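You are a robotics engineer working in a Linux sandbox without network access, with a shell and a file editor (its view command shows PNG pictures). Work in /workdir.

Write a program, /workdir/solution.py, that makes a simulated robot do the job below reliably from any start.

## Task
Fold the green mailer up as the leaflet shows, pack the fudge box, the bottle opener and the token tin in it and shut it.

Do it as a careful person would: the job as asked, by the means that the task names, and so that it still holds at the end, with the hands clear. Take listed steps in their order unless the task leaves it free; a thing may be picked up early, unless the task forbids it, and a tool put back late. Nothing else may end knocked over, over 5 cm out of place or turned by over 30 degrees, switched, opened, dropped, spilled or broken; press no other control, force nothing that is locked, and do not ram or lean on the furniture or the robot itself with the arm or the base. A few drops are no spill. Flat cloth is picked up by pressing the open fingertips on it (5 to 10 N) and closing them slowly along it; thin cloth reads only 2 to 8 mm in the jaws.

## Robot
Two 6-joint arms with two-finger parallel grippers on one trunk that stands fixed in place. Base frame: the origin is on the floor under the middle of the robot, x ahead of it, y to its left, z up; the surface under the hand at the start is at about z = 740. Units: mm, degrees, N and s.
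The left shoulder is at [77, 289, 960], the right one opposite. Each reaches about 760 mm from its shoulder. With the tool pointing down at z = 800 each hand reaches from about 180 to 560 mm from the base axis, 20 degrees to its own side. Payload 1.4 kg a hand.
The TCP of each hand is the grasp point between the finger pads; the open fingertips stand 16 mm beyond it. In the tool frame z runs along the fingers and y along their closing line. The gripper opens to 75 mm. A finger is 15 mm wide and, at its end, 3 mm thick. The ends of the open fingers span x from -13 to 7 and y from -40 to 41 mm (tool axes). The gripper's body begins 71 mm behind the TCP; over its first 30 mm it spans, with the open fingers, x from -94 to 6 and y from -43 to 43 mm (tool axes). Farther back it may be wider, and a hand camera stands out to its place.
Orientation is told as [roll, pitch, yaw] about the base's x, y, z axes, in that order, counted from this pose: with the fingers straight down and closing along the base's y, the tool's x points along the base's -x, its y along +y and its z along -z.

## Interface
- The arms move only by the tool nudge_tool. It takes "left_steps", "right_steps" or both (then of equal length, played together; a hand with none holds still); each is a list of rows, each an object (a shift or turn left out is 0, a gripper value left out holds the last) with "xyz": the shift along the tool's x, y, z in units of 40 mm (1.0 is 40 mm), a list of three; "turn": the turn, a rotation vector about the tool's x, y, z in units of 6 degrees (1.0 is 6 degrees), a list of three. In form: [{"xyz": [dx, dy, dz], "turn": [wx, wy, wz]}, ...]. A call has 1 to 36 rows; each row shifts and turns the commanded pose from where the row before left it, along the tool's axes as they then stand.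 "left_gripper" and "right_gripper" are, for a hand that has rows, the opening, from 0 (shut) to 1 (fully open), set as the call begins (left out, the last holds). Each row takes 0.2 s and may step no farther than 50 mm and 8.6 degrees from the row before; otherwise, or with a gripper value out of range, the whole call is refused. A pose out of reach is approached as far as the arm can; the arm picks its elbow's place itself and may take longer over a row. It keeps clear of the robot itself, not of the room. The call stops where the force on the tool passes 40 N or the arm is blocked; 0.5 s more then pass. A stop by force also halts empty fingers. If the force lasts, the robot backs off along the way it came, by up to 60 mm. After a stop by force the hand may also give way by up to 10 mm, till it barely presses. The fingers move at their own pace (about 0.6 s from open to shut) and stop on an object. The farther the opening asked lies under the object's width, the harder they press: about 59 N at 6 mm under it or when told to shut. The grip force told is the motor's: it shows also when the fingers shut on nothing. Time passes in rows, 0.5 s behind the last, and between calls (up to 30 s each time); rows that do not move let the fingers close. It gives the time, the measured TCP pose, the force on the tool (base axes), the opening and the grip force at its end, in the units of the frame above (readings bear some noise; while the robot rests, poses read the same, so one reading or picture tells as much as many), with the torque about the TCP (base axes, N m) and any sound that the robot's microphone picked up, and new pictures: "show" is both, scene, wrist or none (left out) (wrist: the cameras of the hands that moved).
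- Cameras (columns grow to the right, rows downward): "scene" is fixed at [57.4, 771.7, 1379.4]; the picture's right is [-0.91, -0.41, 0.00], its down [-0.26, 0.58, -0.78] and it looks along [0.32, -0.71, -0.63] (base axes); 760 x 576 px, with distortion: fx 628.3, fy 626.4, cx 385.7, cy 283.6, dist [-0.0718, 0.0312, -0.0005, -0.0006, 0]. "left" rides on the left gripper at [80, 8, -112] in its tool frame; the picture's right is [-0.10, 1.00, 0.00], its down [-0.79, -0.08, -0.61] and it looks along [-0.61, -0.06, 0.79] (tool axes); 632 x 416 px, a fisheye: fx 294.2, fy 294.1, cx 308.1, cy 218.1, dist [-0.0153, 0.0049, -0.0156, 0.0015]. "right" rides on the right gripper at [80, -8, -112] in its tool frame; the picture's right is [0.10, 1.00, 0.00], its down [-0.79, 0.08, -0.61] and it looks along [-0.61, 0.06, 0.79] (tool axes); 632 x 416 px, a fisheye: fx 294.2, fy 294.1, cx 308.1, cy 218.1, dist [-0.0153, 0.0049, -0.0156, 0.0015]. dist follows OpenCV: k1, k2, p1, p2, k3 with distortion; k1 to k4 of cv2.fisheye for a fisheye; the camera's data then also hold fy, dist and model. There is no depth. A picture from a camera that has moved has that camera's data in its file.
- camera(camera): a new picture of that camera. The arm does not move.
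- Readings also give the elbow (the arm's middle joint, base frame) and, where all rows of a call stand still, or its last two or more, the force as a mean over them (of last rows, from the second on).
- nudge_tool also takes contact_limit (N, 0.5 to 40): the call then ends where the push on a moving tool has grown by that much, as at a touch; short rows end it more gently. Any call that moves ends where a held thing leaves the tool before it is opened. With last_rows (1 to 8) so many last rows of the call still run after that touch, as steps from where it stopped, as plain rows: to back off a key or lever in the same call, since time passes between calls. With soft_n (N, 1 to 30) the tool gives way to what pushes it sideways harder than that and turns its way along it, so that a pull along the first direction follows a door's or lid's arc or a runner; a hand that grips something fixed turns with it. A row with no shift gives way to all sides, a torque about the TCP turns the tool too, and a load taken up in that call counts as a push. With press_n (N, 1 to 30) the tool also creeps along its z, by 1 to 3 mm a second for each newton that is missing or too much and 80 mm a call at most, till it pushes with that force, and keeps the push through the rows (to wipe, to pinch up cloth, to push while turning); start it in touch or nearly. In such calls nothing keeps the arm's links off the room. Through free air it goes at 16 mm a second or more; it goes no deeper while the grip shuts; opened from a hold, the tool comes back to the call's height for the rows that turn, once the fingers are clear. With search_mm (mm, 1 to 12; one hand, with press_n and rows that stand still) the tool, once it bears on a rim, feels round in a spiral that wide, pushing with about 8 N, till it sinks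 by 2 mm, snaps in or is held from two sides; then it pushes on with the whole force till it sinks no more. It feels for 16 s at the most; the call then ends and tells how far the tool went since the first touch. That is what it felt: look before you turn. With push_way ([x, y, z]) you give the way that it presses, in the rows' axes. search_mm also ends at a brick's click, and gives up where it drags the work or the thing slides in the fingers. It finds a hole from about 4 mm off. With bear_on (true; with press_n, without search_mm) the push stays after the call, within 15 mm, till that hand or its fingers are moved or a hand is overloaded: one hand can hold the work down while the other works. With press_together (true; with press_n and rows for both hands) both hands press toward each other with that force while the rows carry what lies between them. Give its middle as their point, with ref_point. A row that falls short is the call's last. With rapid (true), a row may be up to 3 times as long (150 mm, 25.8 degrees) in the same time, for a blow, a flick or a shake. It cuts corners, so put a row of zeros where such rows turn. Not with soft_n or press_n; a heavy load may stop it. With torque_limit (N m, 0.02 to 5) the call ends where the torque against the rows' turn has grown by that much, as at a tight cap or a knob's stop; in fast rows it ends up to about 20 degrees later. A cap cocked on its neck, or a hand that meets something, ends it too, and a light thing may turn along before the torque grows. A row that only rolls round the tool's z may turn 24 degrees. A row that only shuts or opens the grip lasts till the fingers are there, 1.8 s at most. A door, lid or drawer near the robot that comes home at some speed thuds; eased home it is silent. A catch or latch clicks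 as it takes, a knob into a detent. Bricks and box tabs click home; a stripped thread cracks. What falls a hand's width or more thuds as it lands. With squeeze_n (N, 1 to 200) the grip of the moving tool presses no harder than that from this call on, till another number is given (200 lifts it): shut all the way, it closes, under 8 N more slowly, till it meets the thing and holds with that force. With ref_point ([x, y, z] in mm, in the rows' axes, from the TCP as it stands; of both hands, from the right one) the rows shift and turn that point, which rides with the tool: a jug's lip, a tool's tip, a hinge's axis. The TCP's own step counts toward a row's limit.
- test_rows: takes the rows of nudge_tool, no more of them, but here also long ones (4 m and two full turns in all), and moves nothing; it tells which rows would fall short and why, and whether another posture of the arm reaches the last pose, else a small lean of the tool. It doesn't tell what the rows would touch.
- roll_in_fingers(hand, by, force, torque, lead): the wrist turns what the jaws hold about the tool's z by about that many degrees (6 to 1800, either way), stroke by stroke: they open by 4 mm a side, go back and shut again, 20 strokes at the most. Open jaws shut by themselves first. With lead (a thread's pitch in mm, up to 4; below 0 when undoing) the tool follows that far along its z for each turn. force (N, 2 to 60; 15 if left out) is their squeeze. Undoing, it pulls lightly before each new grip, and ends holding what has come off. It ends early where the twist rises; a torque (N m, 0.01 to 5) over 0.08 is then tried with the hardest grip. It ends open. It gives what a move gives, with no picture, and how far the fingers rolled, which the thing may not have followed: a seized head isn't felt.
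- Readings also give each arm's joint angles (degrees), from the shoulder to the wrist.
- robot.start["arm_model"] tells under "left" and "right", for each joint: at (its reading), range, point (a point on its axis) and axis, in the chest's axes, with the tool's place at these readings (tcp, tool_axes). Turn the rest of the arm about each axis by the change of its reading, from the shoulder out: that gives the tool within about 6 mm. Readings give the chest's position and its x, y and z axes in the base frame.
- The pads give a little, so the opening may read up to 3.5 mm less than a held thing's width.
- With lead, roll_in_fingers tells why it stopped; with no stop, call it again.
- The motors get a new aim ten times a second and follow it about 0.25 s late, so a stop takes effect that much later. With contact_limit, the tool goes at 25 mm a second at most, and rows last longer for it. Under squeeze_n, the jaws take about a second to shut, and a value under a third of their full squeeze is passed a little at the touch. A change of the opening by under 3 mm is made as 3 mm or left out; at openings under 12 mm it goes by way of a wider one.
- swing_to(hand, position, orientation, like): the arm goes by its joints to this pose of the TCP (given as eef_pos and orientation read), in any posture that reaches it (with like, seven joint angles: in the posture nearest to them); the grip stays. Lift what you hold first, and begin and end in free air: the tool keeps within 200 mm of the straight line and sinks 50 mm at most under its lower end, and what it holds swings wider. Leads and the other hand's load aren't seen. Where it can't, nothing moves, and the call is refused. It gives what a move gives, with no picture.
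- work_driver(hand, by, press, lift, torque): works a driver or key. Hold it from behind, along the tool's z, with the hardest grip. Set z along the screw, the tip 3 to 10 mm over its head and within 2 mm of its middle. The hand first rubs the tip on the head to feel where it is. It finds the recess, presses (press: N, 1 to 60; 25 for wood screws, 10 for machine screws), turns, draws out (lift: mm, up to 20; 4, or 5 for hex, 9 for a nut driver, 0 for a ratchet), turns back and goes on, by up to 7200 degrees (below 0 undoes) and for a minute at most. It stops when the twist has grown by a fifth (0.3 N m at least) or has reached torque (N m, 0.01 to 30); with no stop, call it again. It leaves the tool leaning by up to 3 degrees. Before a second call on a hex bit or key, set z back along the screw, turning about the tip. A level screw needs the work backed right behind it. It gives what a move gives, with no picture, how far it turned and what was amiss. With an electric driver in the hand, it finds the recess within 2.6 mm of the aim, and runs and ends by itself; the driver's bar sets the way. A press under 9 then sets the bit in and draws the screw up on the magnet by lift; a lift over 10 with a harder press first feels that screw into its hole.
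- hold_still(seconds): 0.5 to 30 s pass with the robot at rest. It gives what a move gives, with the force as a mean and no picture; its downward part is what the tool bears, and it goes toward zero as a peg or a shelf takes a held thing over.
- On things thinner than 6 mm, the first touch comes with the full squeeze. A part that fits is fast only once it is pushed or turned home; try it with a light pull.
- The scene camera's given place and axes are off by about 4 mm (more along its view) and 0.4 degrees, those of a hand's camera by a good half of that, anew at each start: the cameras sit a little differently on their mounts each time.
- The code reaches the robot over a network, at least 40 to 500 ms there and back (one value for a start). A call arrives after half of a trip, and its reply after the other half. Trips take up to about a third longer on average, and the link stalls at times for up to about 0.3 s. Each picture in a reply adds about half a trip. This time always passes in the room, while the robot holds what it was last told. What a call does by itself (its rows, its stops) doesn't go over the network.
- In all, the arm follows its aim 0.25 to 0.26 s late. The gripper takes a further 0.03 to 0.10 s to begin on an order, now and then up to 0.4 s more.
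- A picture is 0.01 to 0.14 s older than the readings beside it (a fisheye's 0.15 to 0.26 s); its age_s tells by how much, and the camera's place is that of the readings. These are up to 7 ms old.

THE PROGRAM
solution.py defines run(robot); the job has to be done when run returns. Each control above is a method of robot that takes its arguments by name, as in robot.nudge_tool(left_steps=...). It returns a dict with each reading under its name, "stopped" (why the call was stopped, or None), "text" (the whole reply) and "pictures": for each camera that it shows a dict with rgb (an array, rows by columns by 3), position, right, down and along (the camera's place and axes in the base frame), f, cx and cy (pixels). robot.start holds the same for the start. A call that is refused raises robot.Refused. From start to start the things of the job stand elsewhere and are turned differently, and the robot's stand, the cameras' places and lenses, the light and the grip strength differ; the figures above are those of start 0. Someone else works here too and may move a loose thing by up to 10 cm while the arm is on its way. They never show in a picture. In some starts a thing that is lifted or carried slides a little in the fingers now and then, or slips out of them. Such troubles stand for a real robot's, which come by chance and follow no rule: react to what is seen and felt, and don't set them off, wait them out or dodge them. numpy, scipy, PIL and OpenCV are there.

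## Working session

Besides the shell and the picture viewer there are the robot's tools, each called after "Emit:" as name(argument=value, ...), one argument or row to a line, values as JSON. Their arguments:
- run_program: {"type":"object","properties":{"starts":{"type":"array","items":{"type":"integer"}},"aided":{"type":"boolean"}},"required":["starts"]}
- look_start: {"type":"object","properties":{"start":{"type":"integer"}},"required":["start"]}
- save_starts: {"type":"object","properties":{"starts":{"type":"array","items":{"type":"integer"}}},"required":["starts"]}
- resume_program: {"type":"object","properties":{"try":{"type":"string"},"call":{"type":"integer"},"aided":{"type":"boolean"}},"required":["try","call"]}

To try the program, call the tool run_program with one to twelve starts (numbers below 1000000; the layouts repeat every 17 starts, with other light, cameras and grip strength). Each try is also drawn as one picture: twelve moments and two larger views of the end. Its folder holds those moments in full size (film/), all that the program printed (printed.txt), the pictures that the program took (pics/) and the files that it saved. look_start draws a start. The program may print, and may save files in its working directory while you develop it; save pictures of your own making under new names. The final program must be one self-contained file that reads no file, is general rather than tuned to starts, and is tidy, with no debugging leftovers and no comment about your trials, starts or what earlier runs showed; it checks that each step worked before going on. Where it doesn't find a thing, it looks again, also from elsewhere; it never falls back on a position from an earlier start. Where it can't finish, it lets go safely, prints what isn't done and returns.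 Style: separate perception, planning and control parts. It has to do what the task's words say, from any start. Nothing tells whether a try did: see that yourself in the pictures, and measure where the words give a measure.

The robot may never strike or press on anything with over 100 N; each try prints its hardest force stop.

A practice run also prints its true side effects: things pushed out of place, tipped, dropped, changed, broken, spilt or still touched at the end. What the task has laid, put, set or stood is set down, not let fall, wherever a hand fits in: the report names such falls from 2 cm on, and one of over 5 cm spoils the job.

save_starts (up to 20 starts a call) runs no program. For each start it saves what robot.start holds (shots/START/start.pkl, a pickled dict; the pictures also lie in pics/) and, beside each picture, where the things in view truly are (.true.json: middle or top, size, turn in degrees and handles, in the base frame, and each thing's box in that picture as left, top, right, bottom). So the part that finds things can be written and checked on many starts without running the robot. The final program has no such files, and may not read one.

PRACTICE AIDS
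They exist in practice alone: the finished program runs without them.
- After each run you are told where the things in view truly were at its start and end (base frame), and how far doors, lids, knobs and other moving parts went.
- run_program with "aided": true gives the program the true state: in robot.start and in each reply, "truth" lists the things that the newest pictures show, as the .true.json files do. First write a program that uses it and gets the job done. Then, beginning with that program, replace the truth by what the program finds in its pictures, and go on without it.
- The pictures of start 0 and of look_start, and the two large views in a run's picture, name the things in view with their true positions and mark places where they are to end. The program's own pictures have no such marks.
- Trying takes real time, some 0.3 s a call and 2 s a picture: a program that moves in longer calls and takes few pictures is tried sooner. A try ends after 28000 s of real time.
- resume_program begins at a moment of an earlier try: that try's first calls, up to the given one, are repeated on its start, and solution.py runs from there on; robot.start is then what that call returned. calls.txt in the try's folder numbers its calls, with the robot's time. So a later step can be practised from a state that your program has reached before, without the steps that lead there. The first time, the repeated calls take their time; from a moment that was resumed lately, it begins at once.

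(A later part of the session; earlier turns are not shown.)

```bash
cd /workdir && ls runs | tail -8 && ./sg 052_start18 15 99 "M,lid,tuck flap" | grep -v steer | cut -c1-220 | head -120
```

```text
051_start19
051_start20
051_start23
051_start34
052_start18
052_start31
052_start32
052_start38
== 15 fold the wings 825.2
834 wing [123.8 6.2 111.7] lag [-1.8 1.5 1.5] w 69.9 F [5 4] Lw=-9.1 M=[390 0 742 -98 0] Rw=-9.1
834 wing [125.5 9 111] lag [-3.5 -1.3 2.2] w 69.9 F [5 4] 
837.4 wing [125 13.6 117.4] lag [-3 1.3 2.6] w 2.1 F [5 5] M=[428 1 742 -90 0]
837.4 wing [125.8 14.7 116.8] lag [-3.8 0.3 3.3] w 2.1 F [5 5] 
839.5 wing [123.7 46.7 129.5] lag [-1.7 -1.5 4.9] w 2.1 F [6 6] M=[429 1 745 -90 4]
839.5 wing [125.5 47.5 128.7] lag [-3.5 -2.3 5.7] w 2.1 F [6 6] 
842.2 wing [112.9 18.1 124] lag [-3.5 0.8 4.9] w 2.1 F [6 3] Lw=50.6 M=[429 2 745 -90 2] Rw=47.7
842.2 wing [108.8 19.3 127.4] lag [0.7 -0.4 1.5] w 2.4 F [6 3] 
844.9 wing [84.8 7.5 122.5] lag [-0.8 3.6 4.7] w 2.1 F [6 6] Lw=91 M=[434 -1 742 -87 0] Rw=97 lid=11.9
844.9 wing [83.9 15.3 121.6] lag [0 -4.2 5.5] w 2.1 F [6 6] 
846.4 wing [84.3 -5.3 111.9] lag [-0.3 4.4 3.7] w 2.1 F [4 5] Lw=92 M=[430 -1 742 -89 0] Rw=95.5 lid=22.7
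846.4 wing [84 -0.1 111.7] lag [-0 -0.8 3.9] w 2.1 F [4 5] 
848.5 wing [86 -16.6 91.4] lag [-0.2 2.8 2.8] w 2.1 F [6 2] Lw=90.8 M=[428 -1 742 -90 0] Rw=91.1
848.5 wing [86.6 -15.1 90.7] lag [-0.8 1.3 3.4] w 2.1 F [6 2] 
850.8 let go [85.2 -47.4 103.5] lag [-0.1 -1.4 -0.6] w 16.2 F [5 5] Lw=86.7 M=[428 -1 741 -90 0] Rw=87 tuck=-2.5
850.8 let go [87.2 -46.5 106] lag [-2 -1.5 -0.1] w 16.2 F [5 5] 
856.3 SEEN [427.7 -2] -90 lid:42 tuck:118 Lw:87 Rw:87
   ERR [2.2 -0.1 -0] {'tuck': [118 -2] 'Li': [94 85] 'Rt': [90 94] 'Ri': [90 86]}
== 16 crease the tuck 856.3
== 17 tuck the lid in 856.3
869.6 at start [11 -56.9 85] lag [-2.1 15.7 -6] w 0 F [13 12] Lw=88 M=[465 -54 742 -82 1] lid=49.3 tuck=1.5
882 held M=[459 -53 741 -84 0] lid=46.2 tuck=3.0
884.1 released [8.7 -108.7 126.3] lag [0.3 -1.3 -1.2] w 0 F [5 1] Lw=87.9 M=[449 -55 741 -83 0] lid=45.6
887.3 SEEN [447.9 -54.4] -83.5 lid:44 tuck:-3
   ERR [2.3 1.5 -0.5] {'tuck': [-3 1] 'Li': [94 85]}
897 SEEN [444.5 -55.4] -83.7 lid:43 tuck:-2
   ERR [0.9 1.5 0.3] {'tuck': [-2 1] 'Rt': [90 94] 'Ri': [90 86]}
TROUBLE the right hand cannot reach [ 528. -114.  782.]
while backing off: the right hand cannot reach [ 536. -290.  900.]
912 SEEN [444.2 -56] -83.9 lid:43 tuck:-2
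   ERR [0.6 0.9 0.1] {'Rt': [90 94] 'Ri': [90 86]}
TROUBLE the right hand cannot reach [ 528. -115.  782.]
while backing off: the right hand cannot reach [ 536. -293.  900.]
927 SEEN [444.1 -55.7] -83.8 lid:43 tuck:-2
   ERR [0.5 1.2 0.2] {'tuck': [-2 1] 'Rt': [90 94] 'Ri': [90 86]}
TROUBLE the right hand cannot reach [ 528. -114.  782.]
while backing off: the right hand cannot reach [ 534. -291.  900.]
941.9 SEEN [444.2 -55.9] -83.8 lid:43 tuck:-2
   ERR [0.6 1.1 0.2] {'tuck': [-2 1] 'Rt': [90 94] 'Ri': [90 86]}
FAILED 17 tuck the lid in it did not work to crease the tuck
```

```bash
cd /workdir && wc -l src/*.py && cat src/g_job.py
```

```text
   102 src/a_geom.py
    77 src/b_kin.py
    89 src/c_cam.py
    84 src/d_mailer.py
    45 src/d_things.py
   245 src/e_see.py
   283 src/f_ctl.py
   125 src/f_plan.py
   120 src/f_scout.py
   760 src/g_job.py
  1930 total


# ======================================================================
# Control: the steps of the job
# ======================================================================

TABLE_FRICTION = 0.55
PIN = 18
CLOSING_POSE = flat_pose(430, 0, -90)
BEHIND_BOX, BESIDE_BOX = hand([-10, 65, 42], 192, (48, 14)), hand([165, 75, 70], 170, (45, -5))


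def wall_force(angle, lever=52, width=190):
    """The push that holds a crease at this angle."""
    return 2.26 * width * np.radians(0.45 * angle + 5.5) / lever


def on_tuck(lid, tuck, lever, height):
    return on_panel("tuck", {"back": 89, "lid": lid, "tuck": tuck}, [0, 236.7 + lever, height])


def straddle(width, tilt, height, out=0):
    """Fingers astride the side wall, with the outer one's tip at this height and this far from the wall."""
    toe = np.array([100.5 + out, -10, height])
    return turn_about(toe, [0, tilt, 0]) @ hand(toe - [width / 2, 0, 0], 90, (0, -28))


class Job(Scout):
    def __init__(self, rig):
        super().__init__(rig)
        self.locked = set()   # the sides whose tabs were heard to lock

    def arm_at(self, side):
        """The arm on the robot's left (-1) or right (1)."""
        return self.rig.left if side == LEFT else self.rig.right

    def lift(self, *arms, by=60):
        """Straight up; the fingers part first, so that nothing clings to them."""
        self.rig.move({arm: shift(0, 0, by) @ arm.goal for arm in arms}, grips={arm: max(arm.width, 14) for arm in arms}, wait=3)

    def come_down(self, poses, height=70, **options):
        """From above along the fingers, and slowly for the last bit."""
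        self.rig.move({arm: [shift(*p[:3, 2] * z / p[2, 2]) @ p for z in (height, 15)] for arm, p in poses.items()},
                      speed=180, rest=2, **options)
        self.rig.move({arm: shift(0, 0, 2) @ p for arm, p in poses.items()}, speed=40)

    def turn_sideways(self):
        """Press a fingertip of each hand on the blank and slide it on toward its sideways pose."""
        rig, boxes = self.rig, turning_way(self.box, self.table)
        stages = int(np.abs(gap(boxes[1:], boxes[:-1])[:, 5].sum()) / 62) + 1
        boxes = boxes[np.linspace(0, (len(boxes) - 1) / stages, 7).round().astype(int)]
        ways = {}
        for arm, spot in zip(rig.arms, drag_spots(boxes, self.table)):
            track = np.array([apply(box, spot) for box in boxes])
            ways[arm] = hand(track, -30 * arm.outward, arm.easy_lean(track) + [0, 12 if arm is rig.left else -20])
            log("spot", spot)
        rig.travel({arm: shift(0, 0, 110) @ way[0] for arm, way in ways.items()}, grips=dict.fromkeys(ways, 0), rest=0)
        self.come_down({arm: way[0] for arm, way in ways.items()})
        reach = {arm: np.linalg.norm(way[-1, :3, 3] - way[0, :3, 3]) for arm, way in ways.items()}
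        press = {arm: 5 + 8 * reach[arm] / max(reach.values()) for arm in ways}   # the pivot rubs less if it is pressed lightly
        rig.press({arm: -press[arm] * UP for arm in ways})
        trim = {arm: np.zeros(3) for arm in ways}
        pushes = {arm: press[arm] * (TABLE_FRICTION * unit(np.diff(way[:, :3, 3], axis=0)) - UP) for arm, way in ways.items()}
        for part in ([0, 1], [2, 3], [4, 5], [5], [5]):
            rig.move({arm: way[1:][part] for arm, way in ways.items()}, speed=70, push={arm: pushes[arm][part] + trim[arm] for arm in ways})
            for arm in ways:
                trim[arm] = np.clip(trim[arm] + 0.15 * gap(arm.goal, arm.pose)[:3] * [1, 1, 0], -5, 5)
                note(f"slid {np.round(trim[arm], 1)}", arm, Bench(np.eye(4)))
        rig.move({arm: shift(0, 0, 6) @ arm.pose for arm in ways}, speed=40)
        self.lift(*ways)
        self.box = boxes[-1]

    def pinch_up(self, arm, bench, edge, out, span, yaw, lean, squeeze=8, tilts=(26, 38)):
        """Raise a flat flap a little: one pad takes its edge, the other stands on the card behind its crease."""
        rig = self.rig
        edge, out = np.array([*edge, 0.0]), np.array([*out, 0.0])
        axis, heel = np.cross(out, UP), edge - span * out + BOARD * UP

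        def stance(width, tilt, back=0):
            return bench.place(turn_about(heel, tilt * axis) @ hand(heel + (width / 2 - back) * out, yaw, bench.slack * lean))

        above = stance(75, -2, (75 - span) * 0.4)
        rig.move({arm: [shift(0, 0, z) @ above for z in (60, 12)]}, grips={arm: 75}, rest=2, squeeze_n=squeeze)
        rig.settle(arm)
        rig.move({arm: above}, speed=30, rest=0)
        rig.press({arm: -5 * UP}, 0.3)
        note("landed", arm, bench)
        rig.grip({arm: span})
        note("gathered", arm, bench)
        heel += ((bench.tip(arm) - heel) @ out - span / 2) * out
        rig.move({arm: stance(span, -2)}, push={arm: -6 * UP}, rest=0)
        rig.press({arm: bench.wrench(-18 * UP, -8 * out)}, 0.6)
        on_heel = bench.wrench(-18 * UP - 3 * out, -span / 2 * out)
        for top in tilts:
            rig.grip({arm: span - 6})
            note("shut", arm, bench)
            rig.move({arm: [stance(span, t) for t in np.linspace(0, top, 4)[1:]]}, push={arm: on_heel}, speed=150)
            note("tilted", arm, bench)
            if top < tilts[-1]:
                rig.move({arm: [stance(75, top), stance(75, top / 2), stance(75, 0)]}, grips={arm: 75}, speed=100,
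                         push={arm: bench.wrench(-18 * UP, -25 * out)})
                note("again", arm, bench)
                rig.move({arm: stance(span, 0)}, push={arm: bench.wrench(-18 * UP, -25 * out)}, rest=0)
        rig.grip({arm: 75}, squeeze_n=200)
        rig.move({arm: shift(*bench.vector(25 * out + 60 * UP)) @ arm.goal}, speed=100)
        note("pinched", arm, bench)

    def sweep(self, worker, poses, forces, holder, stand, speed=60, rest=1):
        """One hand pushes along poses while the other pins the base against that push."""
        forces = np.zeros((len(poses), 3)) + forces
        self.rig.move({worker: poses, holder: [stand] * len(poses)}, speed=speed, rest=rest,
                             push={worker: forces, holder: forces * [-1, -1, 0] - PIN * UP})

    def drive(self, worker, poses, forces, holder, stand, bench, stride=2, gain=0.15):
        """Sweep in short stretches, and push harder or softer by how far the hand lags after each."""
        extra = aside = 0
        for first in range(0, len(poses), stride):
            part = slice(first, first + stride)
            ways = unit(forces[part])
            self.sweep(worker, poses[part], forces[part] + extra * ways + aside * bench.vector([1, 0, 0]), holder, stand, 70)
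            note(f"drive {extra:.1f} {aside:.1f}", worker, bench)
            lag = gap(worker.goal, worker.pose)[:3]
            extra = np.clip(extra + gain * lag @ ways[-1], -2, 9)
            aside = np.clip(aside + 0.1 * lag @ bench.vector([1, 0, 0]), -3, 3)

    def push_wall(self, name, angles, bench, worker, grip, holder, stand, along=0, rest=3):
        """Push a long wall through these angles, near its top."""
        def tip(angle):
            return on_panel(name, {name: angle}, [along, np.sign(PANELS[name][1][1]) * 111, -3.2])

        forces = [wall_force(a) * unit(tip(a + 1) - tip(a - 1)) if a > before else np.zeros(3)
                  for a, before in zip(angles, [2 * angles[0] - angles[1], *angles])]
        self.sweep(worker, bench.hand([tip(a) for a in angles], *grip), bench.vector(forces), holder, stand, 70, rest)
        note("pushed", worker, bench)

    def flatten(self, name, bench, worker, grips, holder, stand, along=0):
        """Press a long wall that leans far in almost flat, so that it springs back to upright."""
        def tip(angle):
            return on_panel(name, {name: angle}, [along, np.sign(PANELS[name][1][1]) * 112, -2])

        angles = np.array([148, 154, 160, 160, 160, 160])
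        forces = [(wall_force(a) + 0.3 * (a - 138)) * unit(tip(a + 1) - tip(a - 1)) for a in angles]
        self.drive(worker, bench.hand([tip(a) for a in angles], *grips), bench.vector(forces), holder, stand, bench, 1, 0.4)

    def dwell(self, seconds=5):
        """A crease that is held for some seconds springs back less."""
        self.rig.take(self.rig.robot.hold_still(seconds=seconds))
        note("held")

    def sideways_bench(self):
        """With +x toward the robot; also the arms by the front wall and by the lid."""
        return Bench(self.box, -1, np.clip((self.box[0, 3] - 345) / 75, 0.1, 1)), self.rig.right, self.rig.left

    def loosen_front(self):
        bench, arm, _ = self.sideways_bench()
        self.pinch_up(arm, bench, (30, -121.8), (0, -1), 67, 180, (22, 0))

    def loosen_tuck(self):
        bench, _, arm = self.sideways_bench()
        self.pinch_up(arm, bench, (0, 294.4), (0, 1), 65, 180, (22, 0))

    def fold_back(self):
        bench, holder, worker = self.sideways_bench()
        grip, stand = (180, (8, 52)), bench.hand([12, -32, 2], 180, (12, -52))
        self.come_down({worker: bench.hand([0, 307, 3], *grip), holder: stand}, 50, grips={worker: 0, holder: 0})
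        self.rig.press({holder: -PIN * UP})
        self.sweep(worker, bench.hand([[0, 307, 5], [0, 282, 5]], *grip), bench.vector([0, -1, 0]), holder, stand, 40, 2)
        note("under", worker, bench)
        tips = [on_panel("tuck", {"back": 42 * t, "lid": 18 * t, "tuck": 15 + 10 * t}, [0, 294.4, -3.2])
                - 14 * unit([0, 0.7, 1]) for t in np.linspace(0.15, 1, 7)]
        self.sweep(worker, bench.hand(tips, *grip), 0, holder, stand, 80)
        note("raised", worker, bench)
        tips = [on_panel("lid", {"back": b, "lid": l}, [0, y, -3.2]) for b, l, y in ((52, 18, 215), (60, 14, 170), (68, 8, 130))]
        self.sweep(worker, bench.hand(tips, *grip), bench.vector([[0, -1, 0.5], [0, -2.5, 0.5], [0, -4, 1]]), holder, stand, 80)
        note("slid", worker, bench)
        self.push_wall("back", np.linspace(75, 140, 6), bench, worker, grip, holder, stand, rest=0)
        self.flatten("back", bench, worker, (180, (8, 40)), holder, stand)
        self.push_wall("back", [140, 120, 100, 85, 70], bench, worker, grip, holder, stand, rest=0)
        self.rig.move({worker: bench.hand([0, 130, 50], *grip), holder: holder.goal @ shift(0, 0, -45)}, grips={holder: 14}, wait=4, speed=60)
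        note("holder up", holder, bench)
        self.rig.move({holder: shift(*bench.vector([0, -65, 50])) @ holder.goal})
        note("holder off", holder, bench)

    def fold_front(self):
        bench, worker, stop = self.sideways_bench()
        stand = bench.hand([30, 65, 0], 180, (10, 45))
        # wall angle, lean of the hand, the fingertips' y and z, force along y and z
        way = np.array([[19, 16, -136, 5, 0, 0], [19, 16, -120, 5, 4, 0], [27, 13, -118, 11, 6, 0],
                        [36, 10, -115, 17, 6, 0], [48, 6, -108, 25, 6, 0], [60, 3, -98, 32, 6, -0.5],
                        [75, 0, -83, 39, 6, -1], [90, 0, -67, 44, 6, -1.5], [105, 0, -49, 48, 7, -2],
                        [118, 10, -35, 47, 7.5, -3], [130, 20, -27, 42, 7.5, -5], [141, 28, -20, 35, 7.5, -7]])
        poses = bench.hand(np.column_stack([30 + 0 * way[:, 0], way[:, 2:4]]), 180, np.column_stack([15 + 0 * way[:, 0], -way[:, 1]]))
        forces = bench.vector(np.column_stack([0 * way[:, 0], way[:, 4:]]))
        self.come_down({worker: poses[0], stop: stand}, 45, grips={worker: 0, stop: 0})
        self.rig.press({stop: -PIN * UP})
        self.drive(worker, poses[1:], forces[1:], stop, stand, bench)
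        self.flatten("front", bench, worker, (180, (15, -28)), stop, stand, 30)
        self.push_wall("front", [140, 120, 100, 85, 70], bench, worker, (180, (15, -25)), stop, stand, 30, 0)
        self.rig.move({worker: bench.hand([30, -130, 110], 180, (15, -20)), stop: shift(*bench.vector([0, 90, 70])) @ stop.goal}, wait=2)

    def grip_card(self, *arms, **options):
        self.rig.grip(dict.fromkeys(arms, 0), **options)
        if not all(1 < arm.width < 5 for arm in arms):
            raise Trouble("the fingers missed the card")

    def turn_square(self):
        """Take the mailer by its front wall and turn it on toward its square pose."""
        rig = self.rig
        arm, way = plan_turn([rig.right, rig.left], self.box, square_pose(self.table))
        rig.travel({arm: shift(0, 0, 85) @ way[0]}, grips={arm: 50}, rest=0)
        rig.move({arm: [shift(0, 0, 40) @ way[0], way[0]]}, speed=120, rest=2)
        self.grip_card(arm)
        note("gripped", arm, Bench(self.box))
        in_hand = inv(arm.pose) @ self.box
        rig.move({arm: way}, speed=120, rest=2)
        self.box = laid_flat(arm.pose @ in_hand)
        rig.grip({arm: 40})
        self.lift(arm, by=80)

    def pin_base(self, side):
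        """The other arm pins the mailer at its far end, while the arm on this side works."""
        holder, far = self.arm_at(-side), Bench(self.box, -side)
        stand = far.hand([44, -15, 2], 84, (13, -25))
        self.rig.move({holder: shift(0, 0, 110) @ stand}, grips={holder: 0}, speed=200, rest=0)
        self.come_down({holder: stand}, 40)
        self.rig.press({holder: -PIN * UP})
        note("pinned", holder, far)
        return holder, stand

    def fold_ears(self, side):
        bench, worker = Bench(self.box, side), self.arm_at(side)
        self.rig.move({worker: bench.hand([200, -10, 110], 35, (30, -10))}, grips={worker: 0})
        holder, stand = self.pin_base(side)
        # ear angle, the hand's yaw and lean
        back_grips = [[-58, 62, 41, 0], [0, 55, 42, -8], [22, 45, 39, -20], [45, 35, 32, -30], [90, 22, 21, -40], [147, 20, 20, -40]]
        front_grips = [[-58, 20, 25, -15], [90, 20, 22, -5], [140, 20, 27, 0]]
        for wall, way, grips in (("back", 1, np.array(back_grips)), ("front", -1, np.array(front_grips))):
            if self.angles[wall + " ear", side] > 70:
                continue
            ear = wall + " ear", 1

            def tip(angle, lever=33):
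                height = np.interp(angle, [-60, 0, 45], [24, 20, 15]) if wall == "back" else 15
                return on_panel(ear, {wall: 88, ear: angle}, [95 + lever, way * (59 + height), -6])

            def pose(angle, lever=33):
                yaw, *lean = [np.interp(angle, grips[:, 0], column) for column in grips.T[1:]]
                return bench.hand(tip(angle, lever), yaw, lean)

            start, around = pose(-60, 44), np.array([[75, -35, 45], [55, 18, 15], [12, 18, 4], [0, 3, 0]]) * [1, way, 1]
            for part, speed in ((around[:2], 140), (around[2:], 80)):
                self.sweep(worker, [shift(*bench.vector(v)) @ start for v in part], 0, holder, stand, speed, 0)
            note("behind", worker, bench)
            angles = [-30, 0, 22, 45, 68, 90, 110, 127, grips[-1, 0]]
            forces = bench.vector([wall_force(a + 25, 40, 36) * unit((tip(a + 1) - tip(a - 1)) * [1, 1, 0]) for a in angles])
< truncated lines 267-515 >
...   rig.move({arm: self.box @ shift(0, 0, -1) @ place @ grip}, speed=40, rest=2)
        note("down", arm, Bench(self.box))
        item.pose, rig.carrying = self.box @ slot, False
        rig.move({arm: self.box @ above @ grip}, grips={arm: arm.width + 7}, wait=3, speed=90, squeeze_n=200)
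        rig.grip({arm: 75})
        score, pose = find_item(rig.look(arm), item, item.pose, 25)
        log("in box", score, apply(inv(self.box), pose[:3, 3]), yaw_of(inv(self.box) @ pose))
        rig.move({arm: self.box @ shift(0, -15, 30) @ beside @ grip}, speed=200, rest=0)
        if score > SURE - 0.15:
            item.pose = pose
            note_item(item)
        else:
            self.search(item)

    def is_packed(self, item):
        return (np.abs(apply(inv(self.box), item.pose[:3, 3])[:2]) < [80, 48]).all()

    def pack(self, item):
        """Put the item in; one that is not handy for that is first brought nearer."""
        arm, obstacles = self.arm_at(item.side), panel_edges(self.box, self.angles)
        slots = flat_pose(item.slot[0] * self.items[-1].side, item.slot[1], item.turns, BOARD)
        plan = plan_carry(arm, item, item.grips([0]), self.box @ slots, obstacles, -item.side * self.box[:3, 0])
        if plan is None:
            self.move_aside(item, Zone(obstacles + 70 * unit(obstacles - self.box[:3, 3])))
        elif self.approach(arm, item, plan[0]):
            self.put_in(arm, item, plan[0], inv(self.box) @ plan[1])

    def steer(self, ways, forces, bench, grips=None, gain=0.12):
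        """Follow poses one by one, {arm: poses}; the expected forces are trimmed by how far each hand lags."""
        trim = {arm: np.zeros(3) for arm in ways}
        for i in range(max(len(way) for way in ways.values())):
            self.rig.move({arm: way[i] for arm, way in ways.items()}, push={arm: forces[arm][i] + trim[arm] for arm in ways},
                          speed=70, grips=grips)
            for arm in ways:
                trim[arm] = np.clip(trim[arm] + gain * gap(arm.goal, arm.pose)[:3], -3, 3)
                note(f"steer {np.round(trim[arm] @ bench.frame[:3, :3], 1)}", arm, bench)

    def crease_lid(self):
        """Press the lid down once, so that it will stay half shut when the wings are in."""
        rig, arm, bench = self.rig, self.arm_at(RIGHT), Bench(self.box)

        def pose(lid, along, lean):
            return bench.hand(on_panel("tuck" if along > 115 else "lid", {"back": 89, "lid": lid, "tuck": 21}, [15, 122 + along, -4]), 22, lean)

        # lid angle, how far along the lid the fingertip is, lean; a long lever keeps the box from sliding
        stages = [(-12, 160, (50, -3)), (10, 159, (43, 0)), (30, 157, (34, 0)), (48, 152, (26, -3)), (60, 128, (20, -6)),
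                  (74, 102, (15, -10)), (88, 95, (15, -10))]
        start = shift(*bench.vector([0, 14, 0])) @ pose(*stages[0])
        rig.travel({arm: shift(*bench.vector([110, -10, 25])) @ start}, grips={arm: 0})
        rig.move({arm: [shift(*bench.vector([30, 0, 25])) @ start, start]})
        for stage in stages:
            rig.move({arm: pose(*stage)}, push={arm: -max(0, stage[0] / 25) * UP}, speed=80)
            note("creasing", arm, bench)
        self.dwell()
        rig.move({arm: bench.hand([25, -31, 150], 22, (20, -10))}, speed=60)
        rig.move({arm: bench.hand([140, -40, 190], 60, (25, -25))})

    def fold_wings(self):
        rig, wing = self.rig, ("wing", 1)
        benches = {self.arm_at(side): Bench(self.box, side) for side in (LEFT, RIGHT)}
        leans = {rig.left: 34, rig.right: 29}

        def hold(arm, lid, angle):
            on_wing = inv(panel_poses({"back": 90})[wing]) @ hand([122, 59, 136], 180, (leans[arm], 0))
            return benches[arm].place(panel_poses({"back": 89, "lid": lid, wing: angle})[wing] @ on_wing)

        def go(stages, down=0, **options):
            rig.move({arm: [hold(arm, *stage) for stage in stages] for arm in benches}, push={arm: -down * UP for arm in benches}, **options)
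            for arm, b in benches.items(): note("wing", arm, b)

        rig.travel({arm: hold(arm, 48, 0) @ shift(15, 0, -70) for arm in benches}, grips={arm: 70 for arm in benches})
        go([(48, 0)], speed=80, rest=2)
        self.grip_card(*benches)
        self.box = CLOSING_POSE
        benches = {self.arm_at(side): Bench(self.box, side) for side in (LEFT, RIGHT)}
        go([(40, 0)], 1, speed=60)
        go([(13, 0)], 3, speed=100)
        go([(13, a) for a in np.linspace(0, 50, 4)], 3, speed=120)
        go([(13, a) for a in np.linspace(50, 95, 4)], 3, speed=120, rest=2)
        go([(25, 95)], 2, speed=100)
        go([(43, 92)], 1, speed=90, rest=2)
        rig.move({arm: arm.goal @ shift(0, 0, -36) for arm in benches}, grips={arm: 16 for arm in benches}, wait=3, speed=60)
        for arm, b in benches.items(): note("let go", arm, b)
        rig.move({arm: [shift(*b.vector([40, 0, 0])) @ arm.goal, b.hand([185, -50, 150], 90, (20, -45))] for arm, b in benches.items()})

    def back_box(self, start, offset):
        """The right hand goes behind the back wall; the left one goes to its start by way of an offset from it."""
        rig, bench = self.rig, Bench(self.box)
        stand, near = bench.place(BEHIND_BOX), shift(*bench.vector(offset)) @ start
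        rig.travel({rig.right: bench.place(BESIDE_BOX), rig.left: shift(*bench.vector([-60, -10, 35])) @ near},
                   grips=dict.fromkeys(rig.arms, 0), rest=0)
        rig.move({rig.right: [shift(*bench.vector([x, 12, 0])) @ stand for x in (90, 0)],
                  rig.left: [shift(*bench.vector(offset)) @ near, near]}, rest=2)
        rig.settle(rig.left)
        rig.move({rig.right: stand, rig.left: start}, speed=40)
        note("at start", rig.left, bench)

    def leave_box(self, offsets):
        """Both hands draw back from the box, the left one by way of three offsets."""
        rig, bench = self.rig, Bench(self.box)
        rig.move({rig.left: [shift(*bench.vector(offset)) @ rig.left.goal for offset in offsets],
                  rig.right: [rig.right.goal, shift(*bench.vector([0, 12, 0])) @ rig.right.goal, bench.place(BESIDE_BOX)]}, speed=100)

    def push_tuck(self, hold, width, stages):
        """Push through stages of (two numbers for the pose, force back, force down) while the box is backed."""
        rig, bench = self.rig, Bench(self.box)
        forces = np.array([[0, back, -down] for *_, back, down in stages])
        self.steer({rig.left: bench.place([hold(*stage[:2]) for stage in stages]), rig.right: [rig.right.goal] * len(stages)},
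                   {rig.left: bench.vector(forces), rig.right: bench.vector(forces * [0, -1, 0])}, bench, {rig.left: width})

    def crease_tuck(self):
        """Press the lid down by its tuck, and bend the tuck over the top of the front wall."""
        def by_tip(lid, tuck):
            return hand(on_tuck(lid, tuck, 46, -3), 0, (-27, -15))

        lid, tuck = self.angles["lid"], self.angles["tuck"]
        self.back_box(Bench(self.box).place(by_tip(lid, tuck)), [0, -8, 12])
        down = [(angle, tuck + 4, 0, 1) for angle in np.linspace(lid, 88, 4)[1:]]
        self.push_tuck(by_tip, 0, down + [(89, 22, 1, 2.7), (88, 36, 2.2, 3.3), (87, 49, 3.8, 3.6), (86, 58, 5.5, 3.8), (86, 60, 6, 4)])
        self.dwell()
        self.leave_box([[0, -22, 14], [0, -48, 50], [-50, -50, 110]])

    def tuck_in(self):
        """First a finger's side bends the tuck by its edge, then the open fingers lead it behind the front wall."""
        rig, worker = self.rig, self.rig.left

        def by_edge(lid, tuck):
            return hand(on_tuck(lid, tuck, 58, 1.3), 0, (-27, np.interp(tuck, [30, 95], [-17, -9]))) @ shift(0, -8.5, 19)

        def astride(lid, tuck):
            return hand(on_tuck(lid, tuck, 42, -1), 0, (-18, np.interp(lid + tuck, [140, 170], [-40, -30]))) @ shift(0, 24, 0)

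        def on_lid(lid, lean):
            return hand(on_panel("lid", {"back": 89, "lid": lid}, [0, 197, -1]), 0, (-18, -lean)) @ shift(0, -29, 0)

        bench, lid, tuck = Bench(self.box), self.angles["lid"], self.angles["tuck"]
        self.back_box(bench.place(by_edge(lid, tuck)), [0, -12, 0])
        self.push_tuck(by_edge, 0, [(np.interp(angle, [tuck, 85, 95], [lid, 48, 47]), angle, 7, np.interp(angle, [45, 95], [0, 2.3]))
                                    for angle in np.linspace(tuck, 95, 7)[1:]])
        self.dwell()
        rig.move({worker: bench.place([by_edge(48, angle) for angle in (85, 70, 55)] + [shift(0, -25, 8) @ by_edge(48, 50)]),
                  rig.right: [rig.right.goal] * 4}, speed=80)
        note("released", worker, bench)
        rig.move({worker: bench.place(shift(0, -75, 5) @ astride(45, 15))}, rest=0)
        rig.move({worker: bench.place(astride(45, 15))}, grips={worker: 48}, rest=2)
        self.angles.update(lid=47, tuck=54)
        if self.measure([worker], {"lid": 47, "tuck": 54}) and self.angles["tuck"] < 40:
            return self.leave_box([[0, -10, 10], [0, -20, 30], [-50, -20, 50]])
        bench, lid, tuck = Bench(self.box), self.angles["lid"], self.angles["tuck"]
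        rig.move({worker: bench.place(astride(lid, tuck - 16)), rig.right: bench.place(BEHIND_BOX)}, rest=2)
        rig.settle(worker)
        rig.move({worker: bench.place(astride(lid, tuck))}, speed=40)
        note("at face", worker, bench)
        self.push_tuck(astride, 48, [(lid + 1, tuck + 12, 3.3, 2.6), (50, 82, 4, 2.6), (51, 94, 4.5, 2.6), (53, 105, 5, 2.6),
                                     (57, 110, 4.5, 3), (63, 110, 4, 3.4), (67, 109, 3.5, 3.8)])
        self.push_tuck(on_lid, 58, [(70, 22, 0, 4), (73, 12, 0, 4), (78, 4, 0, 5), (84, -2, 0, 6), (90, -5, 0, 8)])
        self.leave_box([[0, 0, 10], [0, 0, 50], [0, 0, 110]])

    def shut_lid(self):
        rig, worker, bench = self.rig, self.arm_at(LEFT), Bench(self.box)
        grip = 0, (-12, -4)
        rig.move({worker: bench.hand([0, -32, 110], *grip)}, grips={worker: 0})
        for z, force in ((85, 2), (72, 5), (64, 9)):
            rig.move({worker: bench.hand([0, -32, z], *grip)}, push={worker: -force * UP}, speed=40)
            note("shutting", worker, bench)
        self.dwell()
        self.lift(worker, by=100)

    def lies_at(self, target, within, turned):
        off = gap(self.box, target)
        return np.linalg.norm(off[:2]) < within and abs(off[5]) < turned

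    def stages(self):
        """The job in its order."""
        def both(name, angle):
            return {(name, LEFT): angle, (name, RIGHT): angle}

        def folded(least):
            return lambda: all(self.angles[name] > angle for name, angle in least.items())

        def sideways(within, turned):
            return Stage("turn the blank", self.turn_sideways, {}, lambda: self.lies_at(sideways_pose(self.table), within, turned), 8)

        def square(within, turned):
            return Stage("turn the mailer", self.turn_square, {"front": 88}, lambda: self.lies_at(square_pose(self.table), within, turned), 5)

        still_sideways, still_square = sideways(35, 14), square(30, 10)
        yield Stage("clear the space", self.clear_space, {}, lambda: not self.in_the_way(), 12)
        yield sideways(15, 6)
        yield Stage("loosen the front wall", self.loosen_front, {"front": 20}, folded({"front": 10}), 6, still_sideways)
        yield Stage("loosen the tuck", self.loosen_tuck, {"tuck": 21}, folded({"tuck": 10}), 6, still_sideways)
        yield Stage("raise the back wall", self.fold_back, {"back": 91, "lid": -6, "tuck": 18, **both("back ear", -40)},
                    folded({"back": 82}), 3, still_sideways)
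        yield Stage("raise the front wall", self.fold_front, {"front": 90, **both("front ear", -29)}, folded({"front": 82}), 3)
        yield square(20, 6)
        for side, hand_name in ((LEFT, "left"), (RIGHT, "right")):
            ears = [("back ear", side), ("front ear", side)]
            yield Stage(f"fold the {hand_name} ears", partial(self.fold_ears, side), {**dict.fromkeys(ears, 84), "back": 83, "front": 83},
                        folded(dict.fromkeys(ears, 70)), 4, still_square)
        for side, hand_name in ((RIGHT, "right"), (LEFT, "left")):
            yield Stage(f"roll the {hand_name} side", partial(self.roll_side, side),
                        {("outer", side): 90, ("top", side): 90, "back": 88, "front": 88}, partial(self.is_rolled, side), 4, still_square)
        for item in self.items:
            yield Stage(f"pack the {item.name}", partial(self.pack, item), {}, partial(self.is_packed, item), 8, still_square)
        yield Stage("crease the lid", self.crease_lid, {"lid": 53, "tuck": 20, **both("wing", -11)}, folded({"lid": 38}), 3)
        yield Stage("fold the wings", self.fold_wings, {"lid": 39, "tuck": 4, **both("wing", 87)}, folded(both("wing", 72)), 3)
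        creased = Stage("crease the tuck", self.crease_tuck, {"lid": 70, "tuck": 30}, folded({"tuck": 18}), 3)
        yield creased
        yield Stage("tuck the lid in", self.tuck_in, {"lid": 91, "tuck": 88}, folded({"lid": 75, "tuck": 75}), 4, creased)
        yield Stage("shut the lid", self.shut_lid, {"lid": 91}, folded({"lid": 86}), 3)

    def back_off(self):
        """Let go, and draw both hands out along their fingers and then up."""
        rig = self.rig
        rig.carrying = False
        for arm in rig.arms:
            if arm.goal[2, 3] < 900:
                try:
                    rig.move({arm: [arm.pose @ shift(0, 0, -z) for z in (5, 70)]}, grips={arm: min(75, arm.width + 16)},
                             wait=3, speed=80, squeeze_n=200)
                    rig.move({arm: shift(0, 30 * arm.outward, max(0, 900 - arm.goal[2, 3])) @ arm.goal})
                except Trouble as trouble:
                    log("while backing off:", trouble)

    def achieve(self, stage):
        """Work at a stage, and measure the mailer after each try, until it is done."""
        for _ in range(stage.tries):
            if stage.done():
                return
            if stage.first:
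                self.achieve(stage.first)
            try:
                stage.action()
            except Trouble as trouble:
                log("TROUBLE", trouble)
                self.back_off()
            self.locate(stage.changes)
        if not stage.done():
            raise Trouble(f"it did not work to {stage.name}")


# changes: the crease angles that the action is meant to leave; first: a stage that has to hold before each try
Stage = namedtuple("Stage", "name action changes done tries first", defaults=[None])


def run(robot):
    job = Job(Rig(robot))
    to_do = list(job.stages())
    try:
        job.survey()
        while to_do:
            job.achieve(to_do[0])
            to_do.pop(0)
        print("The mailer is folded, packed and shut.")
    except (Trouble, robot.Refused) as trouble:
        job.back_off()
        print(f"Stopped: {trouble}. Not done: {', '.join(stage.name for stage in to_do)}.")
```

```bash
cd /workdir && sed -n 265,520p src/g_job.py
```

```text
        """Pinch an ear and draw it down to the floor and a little up again; that stands its wall upright."""
        rig, arm, bench = self.rig, self.arm_at(side), Bench(self.box, side)
        holder, _ = self.pin_base(side)
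        for wall in walls:
            inward = np.array([1, -1 if wall == "back" else 1, 1])
            hold = bench.hand([96, -29, 42] * inward, 90, (0, -46 if wall == "back" else -27))
            rig.travel({arm: shift(*bench.vector([30, 0, 0])) @ hold @ shift(0, 0, -90)}, grips={arm: 40}, rest=0)
            self.come_down({arm: hold}, 45)
            self.grip_card(arm, squeeze_n=8)
            note("ear held", arm, bench)
            rig.move({arm: shift(*bench.vector([-1, 7, -5.5] * inward)) @ hold}, push={arm: bench.vector([0, 1.5, -3] * inward)}, speed=30)
            rig.press({arm: bench.vector([0, 3, -8] * inward)}, 0.6)
            note("ear down", arm, bench)
            rig.move({arm: shift(*bench.vector([0, -2.2, 1.6] * inward)) @ arm.pose}, rest=2)
            rig.settle(arm)
            note("ear up", arm, bench)
            rig.move({arm: [arm.goal @ shift(0, 0, -z) for z in (20, 75)]}, grips={arm: 36}, wait=4, squeeze_n=200)
            note("ear free", arm, bench)
        self.lift(holder, by=110)

    def raise_side(self, side):
        """Tip the mailer by its front wall, so that a finger gets under the flat side, and lift that side."""
        rig, worker, holder = self.rig, self.arm_at(side), self.arm_at(-side)
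        outer, top, inner = (("outer", 1), ("top", 1), ("inner", 1))
        bench, far, lean = Bench(self.box, side), Bench(self.box, -side), (48, -8)
        hold = hand([35, -61, 44], 180, (8, -2))
        rig.travel({holder: far.place(shift(0, 0, 75) @ hold), worker: bench.hand([255, -15, 110], 90, lean)},
                   grips={holder: 45, worker: 0}, rest=0)
        rig.move({holder: [far.place(shift(0, 0, z) @ hold) for z in (40, 0)],
                  worker: bench.hand([[255, -15, z] for z in (60, 25)], 90, lean)}, rest=2)
        self.grip_card(holder)
        in_hand = inv(holder.pose) @ self.box
        rig.move({holder: far.place(turn_about([98, 0, 0], [0, 8, 0]) @ hold)}, push={holder: 1.0 * UP}, speed=60)
        note("tipped", holder, far)
        rig.move({worker: bench.hand([[245, -15, 9], [216, -15, 9]], 90, lean)}, speed=60)
        note("under", worker, bench)
        rig.move({holder: far.place(hold)}, speed=60)
        self.box = laid_flat(holder.pose @ in_hand)
        bench = Bench(self.box, side)
        rig.grip({holder: 30})
        note("down", holder, far)
        self.lift(holder, by=50)
        holder, stand = self.pin_base(side)
        tips = [on_panel(inner, {outer: 45 * t, top: 17 * t, inner: 15 * t}, [228.7, -15, -3.2])
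                - 13 * unit([0.6, 0, 1]) for t in np.linspace(0.25, 1, 5)]
        self.sweep(worker, bench.hand(tips + [[125, -15, 75]], 90, lean), bench.vector([-1, 0, 0.5]), holder, stand, 70)
        note("raised", worker, bench)
        rig.grip({worker: 47})
        return holder, stand

    def reach_around_side(self, side):
        """Take a side that is half rolled between the open fingers."""
        worker, bench = self.arm_at(side), Bench(self.box, side)
        self.rig.travel({worker: bench.place(straddle(47, 48, 100, 85))}, grips={worker: 47})
        holder, stand = self.pin_base(side)
        self.sweep(worker, bench.place([straddle(47, 48, *spot) for spot in ((55, 75), (37, 52), (45, 25))]), 0, holder, stand, 80)
        note("around", worker, bench)
        return holder, stand

    def roll_over(self, bench, worker, holder, stand):
        """The open fingers stand the outer wall up and roll the rest over it."""
        def go(stages, push, speed):
            self.sweep(worker, bench.place([straddle(47, *stage) for stage in stages]), bench.vector(push), holder, stand, speed, 2)
            note(f"rolling {push[0]:.1f}", worker, bench)

        go([(48, 53, 8)], [-2, 0, 0], 80)
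        go([(32, 53, 2), (18, 54)], [-1, 0, -1.5], 80)
        push = np.array([-1, 0, -2.0])
        for stage in ((12, 52), (5, 44), (0, 33)):
            push[0] += 0.25 * (gap(worker.goal, worker.pose)[:3] @ bench.vector([1, 0, 0]))
            go([stage], push, 60)
            push += [-0.7, 0, -0.7]
        self.rig.move({worker: bench.place(straddle(28, -3, 20))}, push={worker: bench.vector([-2, 0, -4])}, speed=40, grips={worker: 28})
        note("near", worker, bench)

    def lock_tabs(self, side):
        """Squeeze the double wall and draw it down till its tabs click."""
        rig, worker, bench, clicks = self.rig, self.arm_at(side), Bench(self.box, side), self.rig.clicks

        def go(tilt, height, push=(0, 0, 0), **options):
            rig.move({worker: bench.place(straddle(11, tilt, height))}, push={worker: bench.vector(push)}, **options)

        for force in (18, 23, 23):
            go(0, 25, (-1, 0, 0), speed=30, grips={worker: 0}, rest=3)
            note("shut", worker, bench)
            if not 6 < worker.width < 12:
                raise Trouble("the side wall is not between the fingers")
            bench = Bench(bench.frame @ shift(bench.tip(worker)[0] - 95, 0, 0) @ np.diag([side, 1, 1, 1]), side)
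            try:
                go(-5, 23, -8 * UP, speed=30, grips={worker: 0}, squeeze_n=force - 2)
                note("tilt", worker, bench)
                go(-3, 15, -force * UP, speed=15)
                note("dragged", worker, bench)
                rig.move({worker: worker.pose}, rest=0)
            finally:
                if rig.clicks > clicks:
                    self.locked.add(side)
            go(0, 27, grips={worker: 45 if side in self.locked else 15}, wait=2, rest=0, squeeze_n=200)
            note("open", worker, bench)
            if side in self.locked:
                break
        go(3, 82, grips={worker: 45})
        if side in self.locked:
            self.press_home(worker, bench)

    def press_home(self, arm, bench):
        """Press on the top of a rolled side; if the fingertips slide off it, aim a little to the other side."""
        rig, spot = self.rig, np.array([91.0, -10, 65])
        for _ in range(3):
            top = bench.hand(spot, 48, (4, -25))
            rig.move({arm: [shift(0, 0, z) @ top for z in (20, 9)]}, grips={arm: 0}, rest=2)
            rig.settle(arm)
            rig.move({arm: top}, speed=30)
            rig.press({arm: -15 * UP})
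            note("pressed", arm, bench)
            x, _, z = bench.tip(arm)
            if z > 58:
                return
            spot[0] += 4 * np.sign(95 - x)
            rig.move({arm: shift(0, 0, 85 - z) @ arm.pose})

    def roll_side(self, side):
        half_rolled = self.angles["outer", side] > 30
        if -side not in self.locked:
            self.right_walls(-side, ["back", "front"] if half_rolled else ["back"])
        holder, stand = self.reach_around_side(side) if half_rolled else self.raise_side(side)
        try:
            self.roll_over(Bench(self.box, side), self.arm_at(side), holder, stand)
            self.lock_tabs(side)
        finally:
            if side in self.locked:
                self.angles.update({("inner", side): 90, ("back ear", side): 89, ("front ear", side): 89})
        self.lift(*self.rig.arms, by=100)

    def is_rolled(self, side):
        return side in self.locked and self.angles["outer", side] > 80

    def approach(self, arm, item, grip):
        """Hover over the item and look at it; False if it no longer lies where it was."""
        self.rig.travel({arm: shift(0, 0, 60) @ item.pose @ grip}, grips={arm: 75})
        view = self.rig.look(arm)
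        score, pose = find_item(view, item, item.pose, 50)
        log("approach", item.name, score, gap(pose, item.pose))
        if score < SURE - 0.1:
            if not self.spot(item, [view]):
                self.search(item)
            return False
        moved, item.pose = gap(pose, item.pose), pose
        note_item(item)
        return np.linalg.norm(moved[:2]) < 25 and abs(moved[5]) < 15

    def take_up(self, arm, item, grip):
        """Close the fingers on the item; False if they hold nothing."""
        rig, pick = self.rig, item.pose @ grip
        rig.move({arm: shift(0, 0, 24) @ pick}, grips={arm: min(75, item.grip_width + 28)}, rest=2)
        rig.settle(arm)
        rig.move({arm: pick}, speed=45, rest=2)
        note("at item", arm, Bench(item.pose))
        rig.grip({arm: 0}, squeeze_n=30)
        rig.grip({arm: 0})
        note("gripped", arm, Bench(item.pose))
        rig.carrying = abs(arm.width - item.grip_width) < 6
        if rig.carrying:
            return True
        self.set_free(arm, 75)
        return False

    def set_free(self, arm, width):
        self.rig.carrying = False
        self.rig.move({arm: [arm.goal @ shift(0, 0, -z) for z in (30, 75)]}, grips={arm: width}, wait=3, squeeze_n=200)

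    def drag_item(self, arm, item, way):
        """Pull an item that lies too awkwardly for a grip, with the fingertips on its top."""
        rig, before = self.rig, item.pose
        if not self.approach(arm, item, inv(before) @ way[0]):
            return
        way = shift(*(item.pose - before)[:3, 3]) @ way
        rig.move({arm: shift(0, 0, 14) @ way[0]}, grips={arm: 0}, rest=2)
        rig.settle(arm)
        rig.move({arm: way[0]}, speed=40)
        rig.press({arm: -6 * UP}, 0.3)
        note("on item", arm, Bench(item.pose))
        rig.move({arm: way[1:]}, push={arm: 6 * (TABLE_FRICTION * unit(way[-1, :3, 3] - way[0, :3, 3]) - UP)}, speed=80)
        item.pose = shift(*(arm.pose - way[0])[:2, 3], 0) @ item.pose
        self.lift(arm, by=70)

    def move_aside(self, item, zone):
        """Bring an item toward a free spot within easy reach, outside the zone."""
        rig, arm, obstacles = self.rig, self.arm_at(item.side), panel_edges(self.box, self.angles)
        others = np.vstack([i.footprint() for i in self.items if i is not item] + [obstacles[:, :2]])
        spot = free_spot(item, arm, self.table, zone, others)
        targets = flat_pose(*spot, yaw_of(item.pose) + np.array([0, 45, -45, 90, -90]))
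        plan = plan_carry(arm, item, item.grips(np.arange(-32, 33, 8)), targets, obstacles)
        log("aside", item.name, spot, plan is not None)
        if plan is None:
            return self.drag_item(arm, item, plan_drag(arm, item, spot, obstacles))
        grip, target = plan
        if self.approach(arm, item, grip) and self.take_up(arm, item, grip):
            rig.move({arm: shift(0, 0, 42) @ arm.goal})
            rig.travel({arm: shift(0, 0, 42) @ target @ grip}, speed=150)
            rig.move({arm: shift(0, 0, 12) @ target @ grip}, rest=0)
            rig.move({arm: shift(0, 0, -1) @ target @ grip}, speed=40, rest=2)
            item.pose = target
            self.set_free(arm, item.grip_width + 20)

    def in_the_way(self):
        zone = work_zone(self.box, self.table)
        return [item for item in self.items if zone.distance(item.footprint()).min() < 0]

    def clear_space(self):
        """Move one of the items out of the way; the outer ones go first."""
        item = max(self.in_the_way(), key=lambda item: abs(item.pose[1, 3]))
        self.move_aside(item, work_zone(self.box, self.table))

    def put_in(self, arm, item, grip, slot):
        """Carry the item over the wall and set it down on the floor of the box."""
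        rig, side = self.rig, item.side
        if not self.take_up(arm, item, grip):
            return
        tilt = turn_about(slot[:3, 3], [item.tilt, 0, 0])
        place = shift(0, 0, abs(np.sin(np.radians(item.tilt))) * item.grip_width / 2) @ tilt @ slot
        above = tilt @ shift(0, 0, 82) @ inv(tilt) @ place
        beside = shift(side * 230 - above[0, 3], -25 - above[1, 3], 0) @ above
        rig.move({arm: shift(0, 0, 42) @ arm.goal}, rest=0)
        rig.travel({arm: self.box @ beside @ grip}, speed=150)
        item.pose = arm.pose @ inv(grip)
        score, pose = find_item(rig.look(arm), item, item.pose, 12)
        log("in hand", score, gap(inv(item.pose) @ pose, np.eye(4)))
        if score > SURE - 0.15:
            grip = inv(pose) @ arm.pose
        box = self.box
        if self.measure([self.arm_at(-side)], {}) and self.lies_at(box, 6, 3):
            self.box = box
        rig.move({arm: self.box @ above @ grip}, rest=2)
        note("above", arm, Bench(self.box))
        rig.settle(arm)
        rig.move({arm: self.box @ blend(place, above, 0.27) @ grip}, speed=70, rest=2)
        rig.settle(arm)
        note("in", arm, Bench(self.box))
        rig.move({arm: self.box @ shift(0, 0, -1) @ place @ grip}, speed=40, rest=2)
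        note("down", arm, Bench(self.box))
        item.pose, rig.carrying = self.box @ slot, False
        rig.move({arm: self.box @ above @ grip}, grips={arm: arm.width + 7}, wait=3, speed=90, squeeze_n=200)
        rig.grip({arm: 75})
        score, pose = find_item(rig.look(arm), item, item.pose, 25)
        log("in box", score, apply(inv(self.box), pose[:3, 3]), yaw_of(inv(self.box) @ pose))
        rig.move({arm: self.box @ shift(0, -15, 30) @ beside @ grip}, speed=200, rest=0)
        if score > SURE - 0.15:
            item.pose = pose
            note_item(item)
        else:
            self.search(item)

    def is_packed(self, item):
        return (np.abs(apply(inv(self.box), item.pose[:3, 3])[:2]) < [80, 48]).all()
```

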